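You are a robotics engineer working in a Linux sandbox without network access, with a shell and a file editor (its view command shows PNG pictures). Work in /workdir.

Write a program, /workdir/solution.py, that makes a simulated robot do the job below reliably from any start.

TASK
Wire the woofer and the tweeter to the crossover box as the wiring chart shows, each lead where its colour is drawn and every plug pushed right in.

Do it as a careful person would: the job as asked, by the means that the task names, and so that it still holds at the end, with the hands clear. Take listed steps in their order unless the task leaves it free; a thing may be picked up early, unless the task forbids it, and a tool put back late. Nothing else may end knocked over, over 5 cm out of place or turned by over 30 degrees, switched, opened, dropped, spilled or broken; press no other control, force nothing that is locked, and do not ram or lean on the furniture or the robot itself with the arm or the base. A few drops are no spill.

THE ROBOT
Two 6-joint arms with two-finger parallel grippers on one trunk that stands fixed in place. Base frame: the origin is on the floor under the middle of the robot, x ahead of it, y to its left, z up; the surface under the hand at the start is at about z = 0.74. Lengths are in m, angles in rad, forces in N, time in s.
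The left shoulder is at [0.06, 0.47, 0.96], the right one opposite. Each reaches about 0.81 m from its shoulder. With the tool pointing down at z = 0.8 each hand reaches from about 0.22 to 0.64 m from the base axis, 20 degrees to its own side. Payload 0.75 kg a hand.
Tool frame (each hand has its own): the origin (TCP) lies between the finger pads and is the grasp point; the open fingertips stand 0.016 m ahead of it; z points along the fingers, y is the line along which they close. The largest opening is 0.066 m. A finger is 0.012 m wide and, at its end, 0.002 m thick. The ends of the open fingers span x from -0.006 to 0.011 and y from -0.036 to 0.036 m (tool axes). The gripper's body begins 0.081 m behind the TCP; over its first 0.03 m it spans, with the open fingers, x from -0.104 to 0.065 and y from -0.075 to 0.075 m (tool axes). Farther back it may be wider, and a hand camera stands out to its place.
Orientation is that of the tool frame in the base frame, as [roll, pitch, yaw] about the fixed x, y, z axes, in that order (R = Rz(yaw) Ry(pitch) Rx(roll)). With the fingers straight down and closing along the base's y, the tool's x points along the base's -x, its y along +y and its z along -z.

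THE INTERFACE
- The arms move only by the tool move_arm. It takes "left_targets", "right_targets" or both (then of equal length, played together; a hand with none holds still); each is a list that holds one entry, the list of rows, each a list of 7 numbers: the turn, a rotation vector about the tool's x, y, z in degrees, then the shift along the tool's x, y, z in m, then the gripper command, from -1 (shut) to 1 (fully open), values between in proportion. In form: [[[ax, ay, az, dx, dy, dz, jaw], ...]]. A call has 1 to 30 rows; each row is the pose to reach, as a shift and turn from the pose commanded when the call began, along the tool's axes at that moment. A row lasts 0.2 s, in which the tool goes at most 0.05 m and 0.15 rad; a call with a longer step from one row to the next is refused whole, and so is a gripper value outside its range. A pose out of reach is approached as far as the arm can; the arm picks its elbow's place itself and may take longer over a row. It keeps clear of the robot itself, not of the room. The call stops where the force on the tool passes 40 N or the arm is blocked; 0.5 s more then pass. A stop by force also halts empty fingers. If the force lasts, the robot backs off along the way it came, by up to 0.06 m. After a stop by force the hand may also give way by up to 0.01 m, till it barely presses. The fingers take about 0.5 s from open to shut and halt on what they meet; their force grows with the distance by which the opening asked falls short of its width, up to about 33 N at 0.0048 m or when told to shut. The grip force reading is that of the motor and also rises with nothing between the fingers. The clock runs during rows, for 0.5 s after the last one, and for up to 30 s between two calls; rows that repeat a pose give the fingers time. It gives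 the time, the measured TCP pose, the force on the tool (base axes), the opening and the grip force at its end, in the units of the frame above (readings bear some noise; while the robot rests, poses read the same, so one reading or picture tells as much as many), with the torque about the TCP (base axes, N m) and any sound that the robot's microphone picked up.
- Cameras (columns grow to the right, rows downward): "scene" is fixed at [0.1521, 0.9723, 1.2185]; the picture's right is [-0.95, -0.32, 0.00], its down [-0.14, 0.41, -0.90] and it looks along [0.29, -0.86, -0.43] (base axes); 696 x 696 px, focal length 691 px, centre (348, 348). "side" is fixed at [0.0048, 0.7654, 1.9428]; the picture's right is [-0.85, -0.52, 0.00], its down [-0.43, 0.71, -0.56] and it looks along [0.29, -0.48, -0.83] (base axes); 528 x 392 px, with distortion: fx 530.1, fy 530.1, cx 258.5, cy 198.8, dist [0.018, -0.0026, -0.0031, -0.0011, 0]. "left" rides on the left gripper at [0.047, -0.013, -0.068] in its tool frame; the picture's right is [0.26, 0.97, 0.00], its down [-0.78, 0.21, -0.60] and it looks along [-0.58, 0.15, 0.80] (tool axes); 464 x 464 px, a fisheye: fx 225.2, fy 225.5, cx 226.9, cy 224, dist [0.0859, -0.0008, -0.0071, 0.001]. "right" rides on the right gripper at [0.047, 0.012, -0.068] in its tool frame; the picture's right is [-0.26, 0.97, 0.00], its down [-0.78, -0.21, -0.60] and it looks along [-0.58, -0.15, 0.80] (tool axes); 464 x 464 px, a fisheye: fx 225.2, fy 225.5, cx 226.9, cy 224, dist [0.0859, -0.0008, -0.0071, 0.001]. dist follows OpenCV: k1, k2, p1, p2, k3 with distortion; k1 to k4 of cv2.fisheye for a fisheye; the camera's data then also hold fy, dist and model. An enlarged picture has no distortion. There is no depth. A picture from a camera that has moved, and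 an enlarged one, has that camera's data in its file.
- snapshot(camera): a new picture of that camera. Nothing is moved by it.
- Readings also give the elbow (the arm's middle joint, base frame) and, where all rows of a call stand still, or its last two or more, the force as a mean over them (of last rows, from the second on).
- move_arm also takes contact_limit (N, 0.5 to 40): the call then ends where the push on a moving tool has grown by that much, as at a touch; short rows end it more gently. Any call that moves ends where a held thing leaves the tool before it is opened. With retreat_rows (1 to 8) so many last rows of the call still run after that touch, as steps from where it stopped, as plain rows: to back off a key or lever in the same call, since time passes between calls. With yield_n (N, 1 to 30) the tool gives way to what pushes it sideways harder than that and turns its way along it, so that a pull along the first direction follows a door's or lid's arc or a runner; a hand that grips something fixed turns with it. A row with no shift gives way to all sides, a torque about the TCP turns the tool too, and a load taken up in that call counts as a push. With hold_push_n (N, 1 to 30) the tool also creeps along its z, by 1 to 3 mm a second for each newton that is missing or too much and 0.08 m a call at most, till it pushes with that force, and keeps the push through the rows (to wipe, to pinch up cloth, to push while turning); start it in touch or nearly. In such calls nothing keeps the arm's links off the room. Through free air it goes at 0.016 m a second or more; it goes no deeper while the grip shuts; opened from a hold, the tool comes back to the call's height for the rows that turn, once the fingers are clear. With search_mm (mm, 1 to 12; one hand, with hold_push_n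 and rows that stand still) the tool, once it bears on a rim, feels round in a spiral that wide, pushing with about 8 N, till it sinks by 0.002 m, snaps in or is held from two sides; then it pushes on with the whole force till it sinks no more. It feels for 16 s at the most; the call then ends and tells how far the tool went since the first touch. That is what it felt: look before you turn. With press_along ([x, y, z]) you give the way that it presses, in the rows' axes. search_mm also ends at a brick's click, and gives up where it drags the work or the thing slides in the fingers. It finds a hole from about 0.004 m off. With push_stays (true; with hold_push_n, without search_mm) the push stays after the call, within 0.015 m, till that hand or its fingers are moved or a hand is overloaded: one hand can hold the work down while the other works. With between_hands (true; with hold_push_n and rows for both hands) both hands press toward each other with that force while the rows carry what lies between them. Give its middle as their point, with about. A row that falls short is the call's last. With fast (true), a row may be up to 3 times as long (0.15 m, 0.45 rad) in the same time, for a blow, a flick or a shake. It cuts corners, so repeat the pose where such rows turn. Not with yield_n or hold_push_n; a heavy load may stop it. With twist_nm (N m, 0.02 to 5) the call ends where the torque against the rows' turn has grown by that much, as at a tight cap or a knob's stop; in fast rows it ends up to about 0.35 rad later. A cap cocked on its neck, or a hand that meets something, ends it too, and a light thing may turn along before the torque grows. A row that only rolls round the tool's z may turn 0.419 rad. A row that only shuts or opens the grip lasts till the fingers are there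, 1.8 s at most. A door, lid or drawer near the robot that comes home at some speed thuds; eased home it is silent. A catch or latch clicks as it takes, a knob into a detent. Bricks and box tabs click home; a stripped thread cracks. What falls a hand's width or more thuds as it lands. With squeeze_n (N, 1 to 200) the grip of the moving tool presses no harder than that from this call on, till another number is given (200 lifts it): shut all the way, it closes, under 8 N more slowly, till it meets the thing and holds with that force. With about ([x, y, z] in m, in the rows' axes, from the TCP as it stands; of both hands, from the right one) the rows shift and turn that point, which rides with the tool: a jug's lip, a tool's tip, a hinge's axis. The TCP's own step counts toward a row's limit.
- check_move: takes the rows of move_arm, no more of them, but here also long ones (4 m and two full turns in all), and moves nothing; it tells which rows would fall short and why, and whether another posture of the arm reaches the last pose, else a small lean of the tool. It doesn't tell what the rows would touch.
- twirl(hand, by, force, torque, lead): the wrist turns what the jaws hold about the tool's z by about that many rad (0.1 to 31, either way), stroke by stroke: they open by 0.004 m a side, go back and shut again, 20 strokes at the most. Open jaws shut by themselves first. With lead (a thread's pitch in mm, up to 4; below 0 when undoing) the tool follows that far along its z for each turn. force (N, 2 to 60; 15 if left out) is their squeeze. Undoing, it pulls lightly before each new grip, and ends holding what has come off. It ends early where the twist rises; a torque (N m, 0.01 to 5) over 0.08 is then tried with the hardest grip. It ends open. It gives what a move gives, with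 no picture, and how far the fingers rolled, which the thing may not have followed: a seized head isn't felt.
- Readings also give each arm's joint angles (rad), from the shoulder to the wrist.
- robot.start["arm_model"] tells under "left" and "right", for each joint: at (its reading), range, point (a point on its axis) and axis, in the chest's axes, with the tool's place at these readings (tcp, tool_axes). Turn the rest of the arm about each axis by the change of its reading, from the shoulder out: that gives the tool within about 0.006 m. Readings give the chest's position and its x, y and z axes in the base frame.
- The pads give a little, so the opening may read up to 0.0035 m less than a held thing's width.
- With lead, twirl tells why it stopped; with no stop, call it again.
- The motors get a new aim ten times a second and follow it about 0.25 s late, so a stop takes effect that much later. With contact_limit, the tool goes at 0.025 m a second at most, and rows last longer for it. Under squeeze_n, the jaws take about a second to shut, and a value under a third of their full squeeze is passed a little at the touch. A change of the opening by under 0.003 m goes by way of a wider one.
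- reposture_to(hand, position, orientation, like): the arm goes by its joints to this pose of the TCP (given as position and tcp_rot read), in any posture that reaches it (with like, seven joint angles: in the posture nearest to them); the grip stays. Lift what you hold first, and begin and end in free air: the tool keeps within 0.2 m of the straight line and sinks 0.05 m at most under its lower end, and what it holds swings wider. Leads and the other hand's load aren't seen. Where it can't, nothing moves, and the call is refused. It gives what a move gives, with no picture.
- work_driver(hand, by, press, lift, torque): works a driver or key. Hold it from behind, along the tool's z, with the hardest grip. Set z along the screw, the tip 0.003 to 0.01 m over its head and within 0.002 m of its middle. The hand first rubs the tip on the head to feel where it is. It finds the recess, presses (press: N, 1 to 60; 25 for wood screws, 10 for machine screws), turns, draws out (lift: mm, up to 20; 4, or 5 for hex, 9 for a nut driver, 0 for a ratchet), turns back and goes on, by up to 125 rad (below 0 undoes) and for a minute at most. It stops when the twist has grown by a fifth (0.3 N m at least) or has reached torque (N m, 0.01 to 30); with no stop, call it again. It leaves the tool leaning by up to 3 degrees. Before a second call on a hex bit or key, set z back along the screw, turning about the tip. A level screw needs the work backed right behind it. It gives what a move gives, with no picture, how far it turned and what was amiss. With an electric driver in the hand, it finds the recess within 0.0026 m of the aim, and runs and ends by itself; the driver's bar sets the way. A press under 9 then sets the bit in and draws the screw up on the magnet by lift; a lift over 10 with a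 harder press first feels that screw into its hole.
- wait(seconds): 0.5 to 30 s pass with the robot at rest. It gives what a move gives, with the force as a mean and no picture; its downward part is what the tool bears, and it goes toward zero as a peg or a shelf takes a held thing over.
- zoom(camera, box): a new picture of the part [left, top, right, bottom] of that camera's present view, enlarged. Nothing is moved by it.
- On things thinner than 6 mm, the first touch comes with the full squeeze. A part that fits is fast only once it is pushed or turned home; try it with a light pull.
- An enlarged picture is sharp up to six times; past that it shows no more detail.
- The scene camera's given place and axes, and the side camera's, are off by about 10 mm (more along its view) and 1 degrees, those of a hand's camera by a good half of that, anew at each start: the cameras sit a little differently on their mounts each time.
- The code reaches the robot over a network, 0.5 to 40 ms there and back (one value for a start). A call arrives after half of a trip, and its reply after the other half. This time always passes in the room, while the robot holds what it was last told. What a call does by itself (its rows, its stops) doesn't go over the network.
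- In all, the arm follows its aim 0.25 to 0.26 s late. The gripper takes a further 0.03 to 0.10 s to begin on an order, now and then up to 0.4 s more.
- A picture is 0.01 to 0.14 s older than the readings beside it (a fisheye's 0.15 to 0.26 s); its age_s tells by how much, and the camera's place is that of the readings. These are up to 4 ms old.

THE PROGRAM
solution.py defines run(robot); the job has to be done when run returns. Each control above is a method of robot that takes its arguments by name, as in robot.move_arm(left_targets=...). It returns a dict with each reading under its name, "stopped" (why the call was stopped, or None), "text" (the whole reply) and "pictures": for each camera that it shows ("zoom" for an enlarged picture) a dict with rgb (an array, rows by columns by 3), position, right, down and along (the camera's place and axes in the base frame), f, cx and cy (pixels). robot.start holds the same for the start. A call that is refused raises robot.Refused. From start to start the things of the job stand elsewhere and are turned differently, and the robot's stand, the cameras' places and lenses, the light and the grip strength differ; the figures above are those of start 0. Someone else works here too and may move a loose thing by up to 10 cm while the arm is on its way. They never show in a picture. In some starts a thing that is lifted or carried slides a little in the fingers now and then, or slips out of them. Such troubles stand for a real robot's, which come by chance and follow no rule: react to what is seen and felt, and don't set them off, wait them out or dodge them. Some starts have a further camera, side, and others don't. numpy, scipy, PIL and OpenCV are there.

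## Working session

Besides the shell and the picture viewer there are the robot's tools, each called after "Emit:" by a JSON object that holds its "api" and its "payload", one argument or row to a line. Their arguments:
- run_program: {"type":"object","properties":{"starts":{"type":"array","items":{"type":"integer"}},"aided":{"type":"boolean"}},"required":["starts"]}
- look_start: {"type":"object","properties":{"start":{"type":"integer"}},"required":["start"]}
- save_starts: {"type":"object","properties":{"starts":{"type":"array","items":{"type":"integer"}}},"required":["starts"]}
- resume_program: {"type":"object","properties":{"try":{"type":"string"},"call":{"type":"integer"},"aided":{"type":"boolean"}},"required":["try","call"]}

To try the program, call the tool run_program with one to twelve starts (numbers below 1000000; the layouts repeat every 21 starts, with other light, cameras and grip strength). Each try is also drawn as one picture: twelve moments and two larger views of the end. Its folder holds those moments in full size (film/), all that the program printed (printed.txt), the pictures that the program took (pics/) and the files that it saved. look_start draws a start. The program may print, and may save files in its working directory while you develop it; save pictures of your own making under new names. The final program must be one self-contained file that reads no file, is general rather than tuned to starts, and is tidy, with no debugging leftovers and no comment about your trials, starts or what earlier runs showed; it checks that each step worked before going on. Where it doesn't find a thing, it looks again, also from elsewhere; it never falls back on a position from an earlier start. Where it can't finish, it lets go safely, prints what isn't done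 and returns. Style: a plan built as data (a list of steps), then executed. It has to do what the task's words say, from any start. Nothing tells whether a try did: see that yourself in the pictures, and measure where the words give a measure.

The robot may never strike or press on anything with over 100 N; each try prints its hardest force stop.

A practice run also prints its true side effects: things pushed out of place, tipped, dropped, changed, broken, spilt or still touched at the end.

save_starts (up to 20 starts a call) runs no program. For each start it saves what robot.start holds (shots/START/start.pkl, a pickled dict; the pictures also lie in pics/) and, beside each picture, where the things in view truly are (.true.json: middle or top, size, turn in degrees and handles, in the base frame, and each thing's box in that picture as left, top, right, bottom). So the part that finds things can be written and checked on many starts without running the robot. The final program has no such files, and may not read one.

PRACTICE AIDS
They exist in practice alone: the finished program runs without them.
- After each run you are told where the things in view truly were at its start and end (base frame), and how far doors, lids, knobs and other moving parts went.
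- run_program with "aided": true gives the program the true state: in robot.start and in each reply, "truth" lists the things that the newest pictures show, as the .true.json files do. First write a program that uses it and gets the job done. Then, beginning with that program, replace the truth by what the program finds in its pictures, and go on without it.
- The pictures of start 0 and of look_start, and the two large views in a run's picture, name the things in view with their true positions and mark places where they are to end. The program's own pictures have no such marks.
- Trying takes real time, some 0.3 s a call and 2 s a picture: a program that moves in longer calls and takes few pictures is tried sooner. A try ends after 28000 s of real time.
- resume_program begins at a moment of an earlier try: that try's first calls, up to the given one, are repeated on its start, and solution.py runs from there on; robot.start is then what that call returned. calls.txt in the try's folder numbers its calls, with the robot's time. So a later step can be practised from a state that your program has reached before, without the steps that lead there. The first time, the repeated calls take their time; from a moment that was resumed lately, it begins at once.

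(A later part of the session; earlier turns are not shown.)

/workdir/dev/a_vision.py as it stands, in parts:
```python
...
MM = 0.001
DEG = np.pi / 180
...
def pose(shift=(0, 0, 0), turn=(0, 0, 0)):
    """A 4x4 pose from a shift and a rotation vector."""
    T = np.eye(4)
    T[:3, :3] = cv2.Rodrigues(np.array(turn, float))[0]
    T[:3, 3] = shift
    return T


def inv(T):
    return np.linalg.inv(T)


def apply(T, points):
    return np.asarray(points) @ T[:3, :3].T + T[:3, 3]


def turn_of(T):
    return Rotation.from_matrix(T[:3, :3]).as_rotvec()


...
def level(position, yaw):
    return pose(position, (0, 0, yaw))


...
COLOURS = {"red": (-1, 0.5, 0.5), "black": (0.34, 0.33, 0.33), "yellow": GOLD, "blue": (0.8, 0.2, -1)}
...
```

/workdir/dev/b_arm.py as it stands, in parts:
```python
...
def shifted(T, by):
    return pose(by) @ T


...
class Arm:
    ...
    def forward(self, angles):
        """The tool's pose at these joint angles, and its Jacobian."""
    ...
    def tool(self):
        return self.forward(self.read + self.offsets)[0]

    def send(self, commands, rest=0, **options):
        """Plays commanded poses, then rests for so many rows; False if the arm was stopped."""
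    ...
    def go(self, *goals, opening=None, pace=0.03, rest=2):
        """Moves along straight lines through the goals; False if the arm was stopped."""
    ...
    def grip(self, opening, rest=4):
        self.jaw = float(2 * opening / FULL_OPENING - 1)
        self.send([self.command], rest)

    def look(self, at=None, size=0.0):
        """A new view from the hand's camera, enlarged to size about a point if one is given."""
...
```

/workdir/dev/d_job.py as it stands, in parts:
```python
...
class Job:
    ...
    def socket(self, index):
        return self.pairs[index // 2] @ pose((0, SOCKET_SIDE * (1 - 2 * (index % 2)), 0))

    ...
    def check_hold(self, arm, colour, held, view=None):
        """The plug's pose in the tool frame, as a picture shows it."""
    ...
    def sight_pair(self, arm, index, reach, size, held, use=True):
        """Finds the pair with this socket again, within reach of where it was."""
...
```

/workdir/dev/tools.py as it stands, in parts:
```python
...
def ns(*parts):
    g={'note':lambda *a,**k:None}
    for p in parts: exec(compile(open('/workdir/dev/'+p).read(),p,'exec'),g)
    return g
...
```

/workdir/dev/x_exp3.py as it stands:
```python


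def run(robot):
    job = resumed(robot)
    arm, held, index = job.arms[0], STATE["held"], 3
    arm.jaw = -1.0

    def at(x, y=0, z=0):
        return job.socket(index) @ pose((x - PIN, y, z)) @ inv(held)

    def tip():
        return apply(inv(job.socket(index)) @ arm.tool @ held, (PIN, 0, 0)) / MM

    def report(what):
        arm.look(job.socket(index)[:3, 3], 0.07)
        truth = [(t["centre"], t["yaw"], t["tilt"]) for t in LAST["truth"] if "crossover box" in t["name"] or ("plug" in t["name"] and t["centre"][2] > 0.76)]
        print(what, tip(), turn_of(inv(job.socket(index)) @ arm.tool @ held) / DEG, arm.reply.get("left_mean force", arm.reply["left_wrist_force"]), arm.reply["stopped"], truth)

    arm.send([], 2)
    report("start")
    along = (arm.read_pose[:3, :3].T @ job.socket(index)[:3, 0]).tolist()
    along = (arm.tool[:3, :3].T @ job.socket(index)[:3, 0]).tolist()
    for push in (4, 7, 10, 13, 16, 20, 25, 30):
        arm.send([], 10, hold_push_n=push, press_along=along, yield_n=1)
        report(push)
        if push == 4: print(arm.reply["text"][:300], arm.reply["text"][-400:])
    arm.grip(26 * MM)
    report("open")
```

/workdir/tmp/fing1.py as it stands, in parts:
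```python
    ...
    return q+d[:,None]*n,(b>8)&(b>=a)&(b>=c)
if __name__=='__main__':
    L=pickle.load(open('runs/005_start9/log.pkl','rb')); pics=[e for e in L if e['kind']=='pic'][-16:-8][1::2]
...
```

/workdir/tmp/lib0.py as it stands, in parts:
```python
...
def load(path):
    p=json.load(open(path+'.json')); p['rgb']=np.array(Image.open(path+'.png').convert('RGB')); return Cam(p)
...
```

Emit:
{"api": "resume_program", "payload": {
  "try": "009_start0",
  "call": 105,
  "aided": true
}}

```text
start 0: the program ran to its end; ended at 161 s after 20 calls; force stops 1, the hardest at 42 N; side effects: lt filter is still touched; picture: runs/011_start0/film.png
truly, at the start (base frame, m): red test lead middle [0.345, 0.389, 0.743]; red plug middle [0.413, 0.482, 0.746], turned -56.0 degrees; red plug middle [0.457, 0.415, 0.746], turned -56.0 degrees; black test lead middle [0.321, 0.172, 0.743]; black plug middle [0.385, 0.268, 0.746], turned -54.0 degrees; black plug middle [0.432, 0.203, 0.746], turned -54.0 degrees; yellow test lead middle [0.337, 0.053, 0.743]; yellow plug middle [0.441, 0.102, 0.746], turned -85.0 degrees; yellow plug middle [0.447, 0.022, 0.746], turned -85.0 degrees; blue test lead middle [0.26, -0.128, 0.742]; blue plug middle [0.357, -0.067, 0.746], turned -78.0 degrees; blue plug middle [0.374, -0.145, 0.746], turned -78.0 degrees; tweeter test box middle [0.597, -0.121, 0.784], turned -89.0 degrees; woofer test box middle [0.595, 0.369, 0.784], turned -86.0 degrees; crossover box middle [0.573, 0.136, 0.782], turned -90.0 degrees
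truly, at the end (base frame, m): red test lead middle [0.345, 0.389, 0.743]; red plug middle [0.413, 0.482, 0.746], turned -56.0 degrees; red plug middle [0.457, 0.415, 0.746], turned -56.0 degrees; black test lead middle [0.353, 0.161, 0.743]; black plug middle [0.386, 0.268, 0.746], turned -51.0 degrees; black plug middle [0.495, 0.172, 0.747], turned -76.0 degrees; yellow test lead middle [0.337, 0.053, 0.743]; yellow plug middle [0.441, 0.102, 0.746], turned -85.0 degrees; yellow plug middle [0.447, 0.022, 0.746], turned -85.0 degrees; blue test lead middle [0.26, -0.128, 0.742]; blue plug middle [0.357, -0.067, 0.746], turned -78.0 degrees; blue plug middle [0.374, -0.145, 0.746], turned -78.0 degrees; crossover box middle [0.601, 0.129, 0.782], turned -90.0 degrees; woofer test box middle [0.595, 0.369, 0.784], turned -86.0 degrees; thumb nut middle [0.36, -0.435, 0.747], turned -90.0 degrees; thumb nut middle [0.39, -0.51, 0.747], turned -90.0 degrees
start [ 1.4 -0.5 -1.8] [ 1.5 -1.2 -0.2] [-12.07, 6.52, 3.54] None [([0.471, 0.173, 0.777], -90.0, 106), ([0.573, 0.136, 0.782], -90.0, 0)]
4 [ 1.4 -0.6 -2.2] [ 1.3 -0.9 -0.3] [-8.69, 3.31, 3.22] None [([0.471, 0.173, 0.777], -90.0, 106), ([0.573, 0.136, 0.782], -90.0, 0)]
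t: 142.8
left_position: [0.4686, 0.1669, 0.7871]
left_tcp_rot: [3.124, 0.169, 3.096]
left_wrist_force: [-4.4, 0.6, 3.8]
left_mean force: [-8.69, 3.31, 3.22]
left_torque: [0.12, 0.05, 0.1]
left_grip_width: 0.0113
left_finger_force: 33.0
left_joint angles: [0.682, 0.686, 0.0, 1.487, -0.152, 0.848, 0.7 t_mean force: [0.57, -0.02, -0.22]
right_torque: [0.01, 0.0, 0.01]
right_grip_width: 0.066
right_finger_force: 0.1
right_joint angles: [0.11, -0.394, 0.0, 2.269, 0.019, 1.063, 0.105]
right_elbow: [-0.0001, -0.4751, 1.2571]
left joints allow a turn about the tool's z of: [3.665, -2.269]
chest position: [-0.0002, -0.0001, 0.9601]
chest axes: [[1.0, 0.0, 0.0002], [0.0, 1.0, 0.0], [-0.0002, 0.0, 1.0]]
7 [ 1.9 -0.5 -3.5] [ 1.5 -0.5 -0.4] [-11.53, 3.88, 2.46] None [([0.471, 0.173, 0.776], -90.0, 108), ([0.573, 0.136, 0.782], -90.0, 0)]
10 [ 1.9 -0.6 -3.7] [ 1.5 -0.3 -0.5] [-15.29, 5.81, 1.42] None [([0.471, 0.173, 0.776], -91.0, 108), ([0.573, 0.136, 0.782], -90.0, 0)]
13 [ 2.4 -0.6 -5. ] [ 1.6  0.1 -0.7] [-17.92, 6.22, 1.0] None [([0.471, 0.173, 0.775], -91.0, 110), ([0.573, 0.136, 0.782], -90.0, 0)]
16 [ 4.  -0.5 -8.2] [ 1.8  0.7 -0.9] [-20.57, 6.54, -0.4] None [([0.472, 0.173, 0.772], -91.0, 116), ([0.573, 0.136, 0.782], -90.0, 0)]
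20 [26.3  4.  -9.2] [ 1.8  0.7 -0.7] [-20.09, 7.3, -3.11] None [([0.494, 0.178, 0.772], -91.0, 122), ([0.59, 0.135, 0.782], -95.0, 0)]
25 [ 37.5  -7.5 -11. ] [ 1.2  1.9 -0.7] [-26.42, 5.7, -2.93] None [([0.504, 0.166, 0.771], -91.0, 132), ([0.6, 0.129, 0.784], -90.0, 1)]
30 [ 37.1  -8.7 -13.1] [1.4 2.3 0.2] [-33.18, 4.7, -0.46] stopped in row 3 (left hand): the force on the tool passed its limit at 42 N (the readings are from after the stop); the commanded pose is now the measured one [([0.503, 0.165, 0.769], -90.0, 132), ([0.601, 0.129, 0.782], -90.0, 0)]
open [ 37.   -9.1 -13. ] [1.3 2.3 0.2] [-0.62, -0.55, 0.04] None [([0.601, 0.129, 0.782], -90.0, 0)]
```

```bash
cd /workdir/dev; python3 mkstate.py 009_start0 61; python3 - <<'E'
s=open('x_exp3.py').read()
a=s.index("    def report(what)")
s=s[:a]+'''    def report(what, look=False):
        if look:
            arm.look(job.socket(index)[:3, 3], 0.07)
        truth = [(t["centre"], t["yaw"], t["tilt"]) for t in arm.reply["truth"] if "crossover box" in t["name"] or ("plug" in t["name"] and t["centre"][2] > 0.76)]
        print(what, tip(), turn_of(inv(job.socket(index)) @ arm.tool @ held) / DEG, np.array(arm.reply.get("left_mean force", arm.reply["left_wrist_force"])), arm.reply["stopped"] and "STOP", truth, [k for k in arm.reply if "sound" in k])

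    arm.go(at(0.002, 0, 0.066), pace=0.015)
    job.sight_pair(arm, index, 0.004, 0.11, held)
    held = job.check_hold(arm, "black", held)
    arm.go(at(-0.01, 0, 0.06), at(-0.03, 0, 0), at(-0.02), pace=0.012)
    report("far")
    for x in (-14, -9, -5, -2, 1, 4, 7, 10):
        arm.go(at(x * MM), pace=0.003, rest=1)
        report(x)
    for k in range(22):
        arm.go(at(tip()[0] * MM + 2.5 * MM), pace=0.003)
        report("push", k % 4 == 0)
        if np.linalg.norm(arm.reply["left_mean force"]) > 35 or arm.reply["stopped"]:
            break
    arm.send([arm.read_pose], 2)
    report("relax", True)
    arm.grip(26 * MM)
    report("open", True)
    arm.go(shifted(arm.tool, (-0.005, 0, 0.05)), pace=0.015)
    report("up", True)
'''
open('x_exp3.py','w').write(s)
E
./build.sh a_vision.py b_arm.py c_bench.py d_job.py s_state.py x_exp3.py
```

```text
(no output)
```

Emit:
{"api": "resume_program", "payload": {
  "try": "009_start0",
  "call": 61,
  "aided": true
}}

```text
start 0: the program ran to its end; ended at 153 s after 46 calls; force stops 0; side effects: none; picture: runs/012_start0/film.png
truly, at the start (base frame, m): red test lead middle [0.345, 0.389, 0.743]; red plug middle [0.413, 0.482, 0.746], turned -56.0 degrees; red plug middle [0.457, 0.415, 0.746], turned -56.0 degrees; black test lead middle [0.321, 0.172, 0.743]; black plug middle [0.385, 0.268, 0.746], turned -54.0 degrees; black plug middle [0.432, 0.203, 0.746], turned -54.0 degrees; yellow test lead middle [0.337, 0.053, 0.743]; yellow plug middle [0.441, 0.102, 0.746], turned -85.0 degrees; yellow plug middle [0.447, 0.022, 0.746], turned -85.0 degrees; blue test lead middle [0.26, -0.128, 0.742]; blue plug middle [0.357, -0.067, 0.746], turned -78.0 degrees; blue plug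 middle [0.374, -0.145, 0.746], turned -78.0 degrees; tweeter test box middle [0.597, -0.121, 0.784], turned -89.0 degrees; woofer test box middle [0.595, 0.369, 0.784], turned -86.0 degrees; crossover box middle [0.573, 0.136, 0.782], turned -90.0 degrees
truly, at the end (base frame, m): red test lead middle [0.345, 0.389, 0.743]; red plug middle [0.413, 0.482, 0.746], turned -56.0 degrees; red plug middle [0.457, 0.415, 0.746], turned -56.0 degrees; black test lead middle [0.362, 0.168, 0.753]; black plug middle [0.386, 0.268, 0.746], turned -53.0 degrees; black plug middle [0.511, 0.171, 0.78], turned -92.0 degrees; yellow test lead middle [0.337, 0.053, 0.743]; yellow plug middle [0.441, 0.102, 0.746], turned -85.0 degrees; yellow plug middle [0.447, 0.022, 0.746], turned -85.0 degrees; blue test lead middle [0.26, -0.128, 0.742]; blue plug middle [0.357, -0.067, 0.746], turned -78.0 degrees; blue plug middle [0.374, -0.145, 0.746], turned -78.0 degrees; crossover box middle [0.596, 0.13, 0.782], turned -92.0 degrees; woofer test box middle [0.595, 0.369, 0.784], turned -86.0 degrees; thumb nut middle [0.36, -0.435, 0.747], turned -90.0 degrees; thumb nut middle [0.39, -0.51, 0.747], turned -90.0 degrees
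0.573, 0.136, 0.782], -90.0, 0)] []
push [19.2  0.2 -1.1] [0.3 0.4 0.1] [-25.2  11.9   8.2] None [([0.487, 0.173, 0.779], -90.0, 92), ([0.573, 0.136, 0.782], -90.0, 0)] []
push [19.3  0.1 -1.2] [ 0.4  0.4 -0.1] [-26.2  12.4   9. ] None [([0.487, 0.173, 0.779], -90.0, 92), ([0.573, 0.136, 0.782], -90.0, 0)] []
push [20.9 -0.3 -0.9] [ 0.1  0.1 -0.1] [-22.4   9.8   2. ] None [([0.489, 0.173, 0.78], -90.0, 91), ([0.575, 0.135, 0.782], -90.0, 0)] []
push [21.9 -0.7 -0.6] [-0.1  0.1 -0. ] [-27.1  13.3   6. ] None [([0.489, 0.173, 0.78], -90.0, 91), ([0.575, 0.135, 0.782], -90.0, 0)] []
push [22.7 -0.6 -1.3] [ 0.   0.3 -0.1] [-30.2  13.6   8.2] None [([0.489, 0.173, 0.779], -90.0, 91), ([0.575, 0.135, 0.782], -90.0, 0)] []
push [24.4 -0.9 -1.4] [ 0.2  0.3 -0.4] [-29.4  12.5   6. ] None [([0.491, 0.173, 0.78], -90.0, 91), ([0.576, 0.134, 0.782], -90.0, 0)] []
push [34.2  2.5  1.3] [-0.5 -1.1 -0.2] [-13.9   5.5  -8.3] None [([0.5, 0.176, 0.781], -91.0, 89), ([0.584, 0.135, 0.783], -93.0, 0)] []
push [38.2  1.   0.1] [ 0.2 -0.1  0. ] [-19.1  10.8   0.9] None [([0.504, 0.175, 0.781], -91.0, 89), ([0.588, 0.133, 0.782], -93.0, 0)] []
push [40.1  0.1 -0.1] [ 0.2 -0.1  0. ] [-19.6  10.5   1.3] None [([0.506, 0.173, 0.78], -90.0, 89), ([0.59, 0.132, 0.782], -93.0, 0)] []
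push [42.3 -1.  -0.2] [-0.1  0.  -0.2] [-19.3   9.9   0.8] None [([0.508, 0.172, 0.78], -90.0, 89), ([0.592, 0.131, 0.782], -93.0, 0)] []
push [44.4 -1.8 -0.1] [-0.2  0.  -0.2] [-19.7   9.3   0.3] None [([0.51, 0.172, 0.78], -91.0, 90), ([0.594, 0.131, 0.782], -93.0, 0)] []
push [44.8 -1.8 -0.2] [-0.2  0.  -0.4] [-20.4   7.9   1.6] None [([0.51, 0.172, 0.78], -91.0, 90), ([0.595, 0.13, 0.782], -93.0, 0)] []
push [45.8 -2.6 -0.2] [ 0.2  0.2 -0.5] [-23.1   7.6   0.1] None [([0.511, 0.171, 0.78], -91.0, 89), ([0.596, 0.13, 0.782], -92.0, 0)] []
push [46.  -2.6 -0.4] [ 0.2  0.1 -0.3] [-18.5   2.5   8. ] None [([0.511, 0.171, 0.78], -91.0, 89), ([0.596, 0.13, 0.782], -92.0, 0)] []
push [45.9 -2.8 -0.4] [ 0.1  0.2 -0.5] [-20.3   2.6   7.6] None [([0.511, 0.171, 0.78], -91.0, 89), ([0.596, 0.13, 0.782], -92.0, 0)] []
relax [45.6 -3.  -0.3] [ 0.4  0.2 -0.7] [-6.1  2.   2.8] None [([0.511, 0.171, 0.78], -91.0, 90), ([0.596, 0.13, 0.782], -92.0, 0)] []
open [45.4 -1.9 -0.5] [ 0.7  0.3 -0.8] [-5.9  3.5  1.8] None [([0.511, 0.171, 0.78], -92.0, 90), ([0.596, 0.13, 0.782], -92.0, 0)] []
up [56.7  7.3 59.4] [-0.6 -1.7  0.9] [-1.7 -0.5 -3.6] None [([0.511, 0.171, 0.78], -92.0, 90), ([0.596, 0.13, 0.782], -92.0, 0)] []
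```

```bash
cd /workdir/dev; cut -c1-170 ../runs/012_start0/printed.txt | head -20; python3 show.py 012 -10: 5 370
```

```text
far [-18.9   0.3   2.5] [-0.1 -0.2  0.2] [-3.5  3.3  0.8] None [([0.45, 0.174, 0.782], -90.0, 91), ([0.573, 0.136, 0.782], -90.0, 0)] []
-14 [-13.8  -0.2   0.3] [-0.2 -0.2  0.1] [-4.5  3.5  0.8] None [([0.455, 0.173, 0.78], -90.0, 91), ([0.573, 0.136, 0.782], -90.0, 0)] []
-9 [-8.3  0.2 -0.6] [-0.2  0.3  0. ] [-4.8  3.4  0.8] None [([0.461, 0.174, 0.78], -90.0, 91), ([0.573, 0.136, 0.782], -90.0, 0)] []
-5 [-5.9  0.1  0.3] [ 0.2  0.  -0. ] [-3.9  3.9 -0.4] None [([0.463, 0.174, 0.78], -90.0, 91), ([0.573, 0.136, 0.782], -90.0, 0)] []
-2 [-2.2  0.9 -1. ] [0.2 0.  0. ] [-4.   2.5  1.2] None [([0.467, 0.174, 0.779], -90.0, 91), ([0.573, 0.136, 0.782], -90.0, 0)] []
1 [ 1.3 -0.6  0.7] [-0.  -0.1 -0. ] [-4.6  3.2  1.5] None [([0.47, 0.173, 0.781], -90.0, 91), ([0.573, 0.136, 0.782], -90.0, 0)] []
4 [ 4.1  0.  -0.5] [ 0.  -0.1 -0. ] [-4.9  3.9  1.2] None [([0.473, 0.174, 0.779], -90.0, 91), ([0.573, 0.136, 0.782], -90.0, 0)] []
7 [ 5.4  0.1 -0.4] [ 0.1  0.1 -0. ] [-6.   4.6  0.9] None [([0.474, 0.174, 0.78], -90.0, 91), ([0.573, 0.136, 0.782], -90.0, 0)] []
10 [10.   0.1 -0.8] [-0.   0.2  0. ] [-7.5  4.1  1.7] None [([0.479, 0.174, 0.779], -90.0, 91), ([0.573, 0.136, 0.782], -90.0, 0)] []
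push [11.5  0.1 -0.6] [ 0.3  0.1 -0.4] [-5.9  2.7  0.8] None [([0.48, 0.174, 0.779], -90.0, 92), ([0.573, 0.136, 0.782], -90.0, 0)] []
push [12.7  0.  -0.6] [0.1 0.1 0.2] [-10.2   6.4   2.6] None [([0.481, 0.173, 0.779], -90.0, 91), ([0.573, 0.136, 0.782], -90.0, 0)] []
push [13.4  0.2 -0.8] [-0.1  0.2  0.4] [-13.4   7.7   3.7] None [([0.482, 0.173, 0.779], -89.0, 91), ([0.573, 0.136, 0.782], -90.0, 0)] []
push [14.4 -0.1 -0.9] [ 0.1  0.4 -0.2] [-16.    8.6   4.3] None [([0.483, 0.174, 0.779], -90.0, 91), ([0.573, 0.136, 0.782], -90.0, 0)] []
push [17.1  0.1 -0.7] [0.2 0.2 0.1] [-15.4   8.2   4.2] None [([0.486, 0.173, 0.779], -90.0, 92), ([0.573, 0.136, 0.782], -90.0, 0)] []
push [18.9  0.1 -0.8] [0.1 0.1 0.2] [-15.3   7.4   5.3] None [([0.487, 0.173, 0.779], -89.0, 92), ([0.573, 0.136, 0.782], -90.0, 0)] []
push [18.8  0.1 -0.8] [-0.1  0.4  0. ] [-18.7   9.5   5. ] None [([0.487, 0.173, 0.779], -90.0, 92), ([0.573, 0.136, 0.782], -90.0, 0)] []
push [19.2  0.2 -1.1] [0.3 0.4 0.1] [-25.2  11.9   8.2] None [([0.487, 0.173, 0.779], -90.0, 92), ([0.573, 0.136, 0.782], -90.0, 0)] []
push [19.3  0.1 -1.2] [ 0.4  0.4 -0.1] [-26.2  12.4   9. ] None [([0.487, 0.173, 0.779], -90.0, 92), ([0.573, 0.136, 0.782], -90.0, 0)] []
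push [20.9 -0.3 -0.9] [ 0.1  0.1 -0.1] [-22.4   9.8   2. ] None [([0.489, 0.173, 0.78], -90.0, 91), ([0.575, 0.135, 0.782], -90.0, 0)] []
push [21.9 -0.7 -0.6] [-0.1  0.1 -0. ] [-27.1  13.3   6. ] None [([0.489, 0.173, 0.78], -90.0, 91), ([0.575, 0.135, 0.782], -90.0, 0)] []
10 pictures
```

View /workdir/tmp/m.jpg

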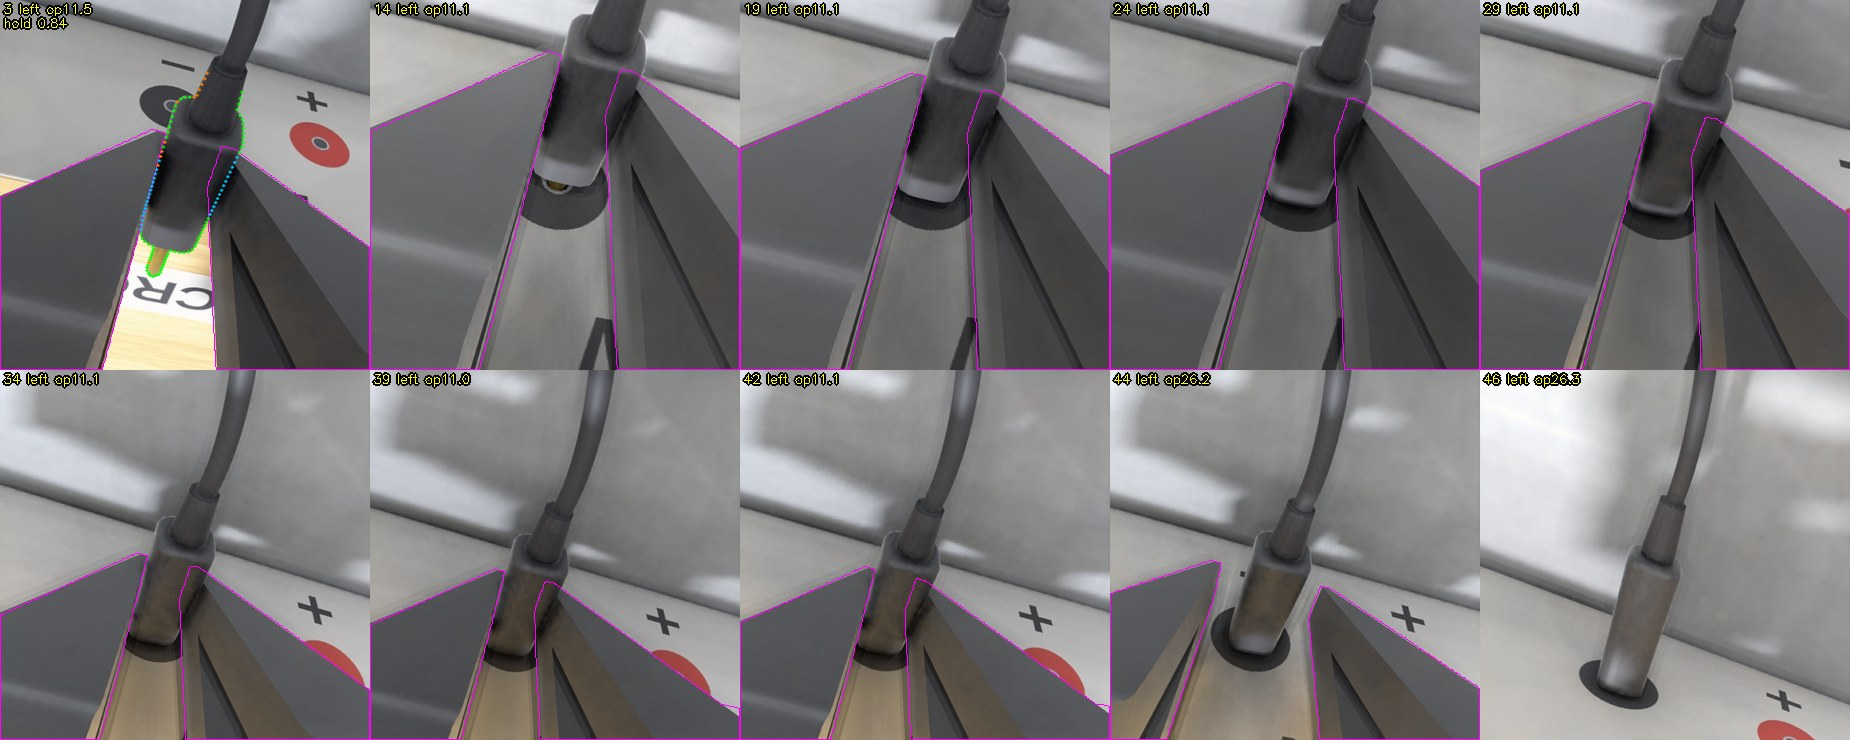

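```bash
cd /workdir/dev; ls ../shots | tr '\n' ' '; ls ../shots/0 ../shots/0/pics; cat > lay.py <<'E'
from tools import *
g=ns('a_vision.py'); globals().update(g)
def layout(k):
    things={}
    for f in glob.glob(f'/workdir/shots/{k}/pics/*.true.json'):
        d=json.load(open(f)); d=d if isinstance(d,list) else d.get('things',d)
        for t in d: things[(t['name'],tuple(t.get('centre',t.get('top',[]))))]=t
    T=list(things.values())
    box={t['name'].split()[0]:t for t in T if t['name'].endswith('box') and t['name'].split()[0] in('woofer','crossover','tweeter')}
    pairs=[]
    for n,dy in (('woofer',0),('crossover',0.064),('crossover',-0.064),('tweeter',0)):
        t=box[n]; pairs.append(level([*t['centre'][:2],0.779],(t['yaw']+90)*DEG)@pose((-0.075,dy,0)))
    loose={c:[level([*t['centre'][:2],0.746],(t['yaw']+90)*DEG)@pose((0.011,0,0)) for t in T if t['name']==c+' plug'] for c in COLOURS}
    leads={t['name'].split()[0]:t for t in T if t['name'].endswith('test lead')}
    return pairs,loose,leads,box,T
RGB=dict(red=(220,0,0),black=(0,0,0),yellow=(220,180,0),blue=(0,60,255))
def topdown(pairs,loose,leads=None,text='',W=620,H=330):
    im=np.full((H,W,3),255,np.uint8); k=W/1.15
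    f=lambda p:(int((0.65-p[1])*k),int((0.75-p[0])*k))
    for P,(a,b) in zip(pairs,((.08,-.08),(.066,-.064),(.064,-.066),(.08,-.08))):
        cv2.polylines(im,[np.array([f(p) for p in apply(P,[[0,a,0],[0,b,0],[.15,b,0],[.15,a,0]])])],True,(150,110,40))
    for i,c in enumerate(('red','black','red','black','yellow','blue','blue','yellow')):
        cv2.circle(im,f(apply(pairs[i//2],(0.005,0.026*(1-2*(i%2)),0))),4,RGB[c],-1)
    for c,ps in loose.items():
        for p in ps:
            cv2.line(im,f(apply(p,(0,0,0))),f(apply(p,(-.03,0,0))),RGB[c],6); cv2.line(im,f(apply(p,(0.018,0,0))),f(apply(p,(-.04,0,0))),RGB[c],1)
        if leads and c in leads: cv2.polylines(im,[np.array([f(p) for p in leads[c]['corners']])],True,RGB[c])
    cv2.line(im,f((.15,0)),f((.75,0)),(200,200,200)); cv2.putText(im,text,(4,16),0,.55,(0,0,0),2); cv2.rectangle(im,(0,0),(W-1,H-1),(0,0,0))
    return im
if __name__=='__main__':
    ims=[]
    for k in range(21):
        try:
            pairs,loose,leads,box,T=layout(k); ims.append(topdown(pairs,loose,leads,str(k)))
        except Exception as e: print(k,repr(e)); ims.append(np.zeros((330,620,3),np.uint8))
    Image.fromarray(np.vstack([np.hstack(ims[i:i+3]) for i in range(0,21,3)])).save('/workdir/tmp/m.jpg',quality=85)
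E
python3 lay.py
```

```text
0 1 10 11 12 13 14 15 16 17 18 19 2 20 3 4 5 6 7 8 9 ../shots/0:
pics
start.pkl

../shots/0/pics:
000_left.json
000_left.png
000_left.true.json
000_right.json
000_right.png
000_right.true.json
000_scene.json
000_scene.png
000_scene.true.json
000_side.json
000_side.png
000_side.true.json
10 KeyError('crossover')
```

View /workdir/tmp/m.jpg

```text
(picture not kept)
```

```bash
cd /workdir/dev; python3 - <<'E'
s=open('x_exp3.py').read()
a=s.index("    for x in (-14"); b=s.index('    arm.grip(26')
s=s[:a]+'''    for x in (-14, -9, -5, -2, 1, 4, 7):
        arm.go(at(x * MM, 0, 1.0 * MM), pace=0.003, rest=1)
        report(x)
    along = (arm.tool[:3, :3].T @ job.socket(index)[:3, 0]).tolist()
    sag, heading = arm.sag.copy(), arm.heading.copy()
    for push in (5, 8, 10, 12, 14, 16):
        arm.send([], 8, hold_push_n=push, press_along=along, yield_n=1)
        report(push)
    arm.send([], 3)
    report("still")
    arm.command = arm.forward(arm.read + arm.sag + arm.heading * arm.friction)[0]
'''+s[b:]+'''    print((arm.sag - sag) * 1000)
'''
s=s.replace(', [k for k in arm.reply if "sound" in k])',')')
open('x_exp3.py','w').write(s)
E
./build.sh a_vision.py b_arm.py c_bench.py d_job.py s_state.py x_exp3.py
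```

```text
(no output)
```

Emit:
{"api": "resume_program", "payload": {
  "try": "009_start0",
  "call": 61,
  "aided": true
}}

```text
start 0: the program ran to its end; ended at 139 s after 22 calls; force stops 0; side effects: none; picture: runs/013_start0/film.png
truly, at the start (base frame, m): red test lead middle [0.345, 0.389, 0.743]; red plug middle [0.413, 0.482, 0.746], turned -56.0 degrees; red plug middle [0.457, 0.415, 0.746], turned -56.0 degrees; black test lead middle [0.321, 0.172, 0.743]; black plug middle [0.385, 0.268, 0.746], turned -54.0 degrees; black plug middle [0.432, 0.203, 0.746], turned -54.0 degrees; yellow test lead middle [0.337, 0.053, 0.743]; yellow plug middle [0.441, 0.102, 0.746], turned -85.0 degrees; yellow plug middle [0.447, 0.022, 0.746], turned -85.0 degrees; blue test lead middle [0.26, -0.128, 0.742]; blue plug middle [0.357, -0.067, 0.746], turned -78.0 degrees; blue plug middle [0.374, -0.145, 0.746], turned -78.0 degrees; tweeter test box middle [0.597, -0.121, 0.784], turned -89.0 degrees; woofer test box middle [0.595, 0.369, 0.784], turned -86.0 degrees; crossover box middle [0.573, 0.136, 0.782], turned -90.0 degrees
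truly, at the end (base frame, m): red test lead middle [0.345, 0.389, 0.743]; red plug middle [0.413, 0.482, 0.746], turned -56.0 degrees; red plug middle [0.457, 0.415, 0.746], turned -56.0 degrees; black test lead middle [0.347, 0.174, 0.753]; black plug middle [0.386, 0.268, 0.746], turned -54.0 degrees; black plug middle [0.489, 0.176, 0.78], turned -91.0 degrees; yellow test lead middle [0.337, 0.053, 0.743]; yellow plug middle [0.441, 0.102, 0.746], turned -85.0 degrees; yellow plug middle [0.447, 0.022, 0.746], turned -85.0 degrees; blue test lead middle [0.26, -0.128, 0.742]; blue plug middle [0.357, -0.067, 0.746], turned -78.0 degrees; blue plug middle [0.374, -0.145, 0.746], turned -78.0 degrees; crossover box middle [0.575, 0.137, 0.782], turned -91.0 degrees; woofer test box middle [0.595, 0.369, 0.784], turned -86.0 degrees; thumb nut middle [0.36, -0.435, 0.747], turned -90.0 degrees; thumb nut middle [0.39, -0.51, 0.747], turned -90.0 degrees
far [-18.2  -0.1   3.1] [-0.1 -0.1  0. ] [-3.7  3.1  0.7] None [([0.451, 0.174, 0.783], -90.0, 91), ([0.573, 0.136, 0.782], -90.0, 0)]
-14 [-14.3   0.1  -0.1] [-0.1  0.   0. ] [-4.   3.7  0.1] None [([0.455, 0.174, 0.78], -90.0, 91), ([0.573, 0.136, 0.782], -90.0, 0)]
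-9 [-9.  -0.1  1. ] [-0.1  0.1  0. ] [-3.9  3.8  0.2] None [([0.46, 0.174, 0.781], -90.0, 91), ([0.573, 0.136, 0.782], -90.0, 0)]
-5 [-5.6 -0.1  0.9] [-0.1  0.1  0. ] [-4.7  3.3  0.5] None [([0.464, 0.174, 0.781], -90.0, 91), ([0.573, 0.136, 0.782], -90.0, 0)]
-2 [-1.4 -0.1  1.7] [ 0.3 -0.3 -0. ] [-4.6  3.1  0.7] None [([0.468, 0.174, 0.781], -90.0, 91), ([0.573, 0.136, 0.782], -90.0, 0)]
1 [1.3 0.6 0.9] [-0.2  0.  -0. ] [-3.7  2.7  1.6] None [([0.47, 0.174, 0.781], -90.0, 91), ([0.573, 0.136, 0.782], -90.0, 0)]
4 [ 3.7  0.2 -0.1] [ 0.2  0.  -0.2] [-4.4  3.8  0.6] None [([0.473, 0.174, 0.78], -90.0, 91), ([0.573, 0.136, 0.782], -90.0, 0)]
7 [ 5.3  0.2 -0.1] [0.3 0.3 0.3] [-6.4  4.9  0.4] None [([0.474, 0.174, 0.78], -90.0, 91), ([0.573, 0.136, 0.782], -90.0, 0)]
5 [11.5  0.4 -0.2] [0.3 0.3 0.5] [-7.4  5.2  0.7] None [([0.48, 0.174, 0.78], -90.0, 91), ([0.573, 0.136, 0.782], -90.0, 0)]
8 [13.6  0.3 -0.5] [0.3 1.  0.2] [-11.1   6.1   2.9] None [([0.482, 0.174, 0.78], -90.0, 91), ([0.573, 0.136, 0.782], -90.0, 0)]
10 [14.3  0.2 -0.5] [0.3 1.4 0. ] [-14.2   6.2   2.8] None [([0.483, 0.174, 0.78], -90.0, 90), ([0.573, 0.136, 0.782], -90.0, 0)]
12 [18.5  0.2 -0.5] [ 0.4  1.6 -0.1] [-15.8   6.2   1.9] None [([0.487, 0.174, 0.78], -90.0, 90), ([0.573, 0.136, 0.782], -90.0, 0)]
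14 [18.5  0.2 -0.7] [ 0.3  2.  -0.2] [-18.8   6.4   2.8] None [([0.487, 0.174, 0.78], -90.0, 90), ([0.573, 0.136, 0.782], -90.0, 0)]
16 [18.6  0.2 -0.9] [ 0.4  2.3 -0.3] [-21.7   6.8   2.4] None [([0.487, 0.174, 0.78], -90.0, 90), ([0.573, 0.136, 0.782], -90.0, 0)]
still [18.7  0.2 -1. ] [ 0.4  2.4 -0.3] [-23.3   7.2   3. ] None [([0.487, 0.174, 0.78], -90.0, 90), ([0.573, 0.136, 0.782], -90.0, 0)]
open [22.2 -0.5  0.9] [ 0.3  1.8 -0.1] [-17.8   4.1   0.7] None [([0.488, 0.175, 0.78], -90.0, 90), ([0.574, 0.136, 0.782], -90.0, 0)]
up [28.7  3.  56.2] [-0.3 -0.1 -0.2] [-0.4  0.4 -2.4] None [([0.489, 0.176, 0.78], -91.0, 90), ([0.575, 0.137, 0.782], -91.0, 0)]
[15.4  2.5  5.5 14.4 24.9  6. ]
```

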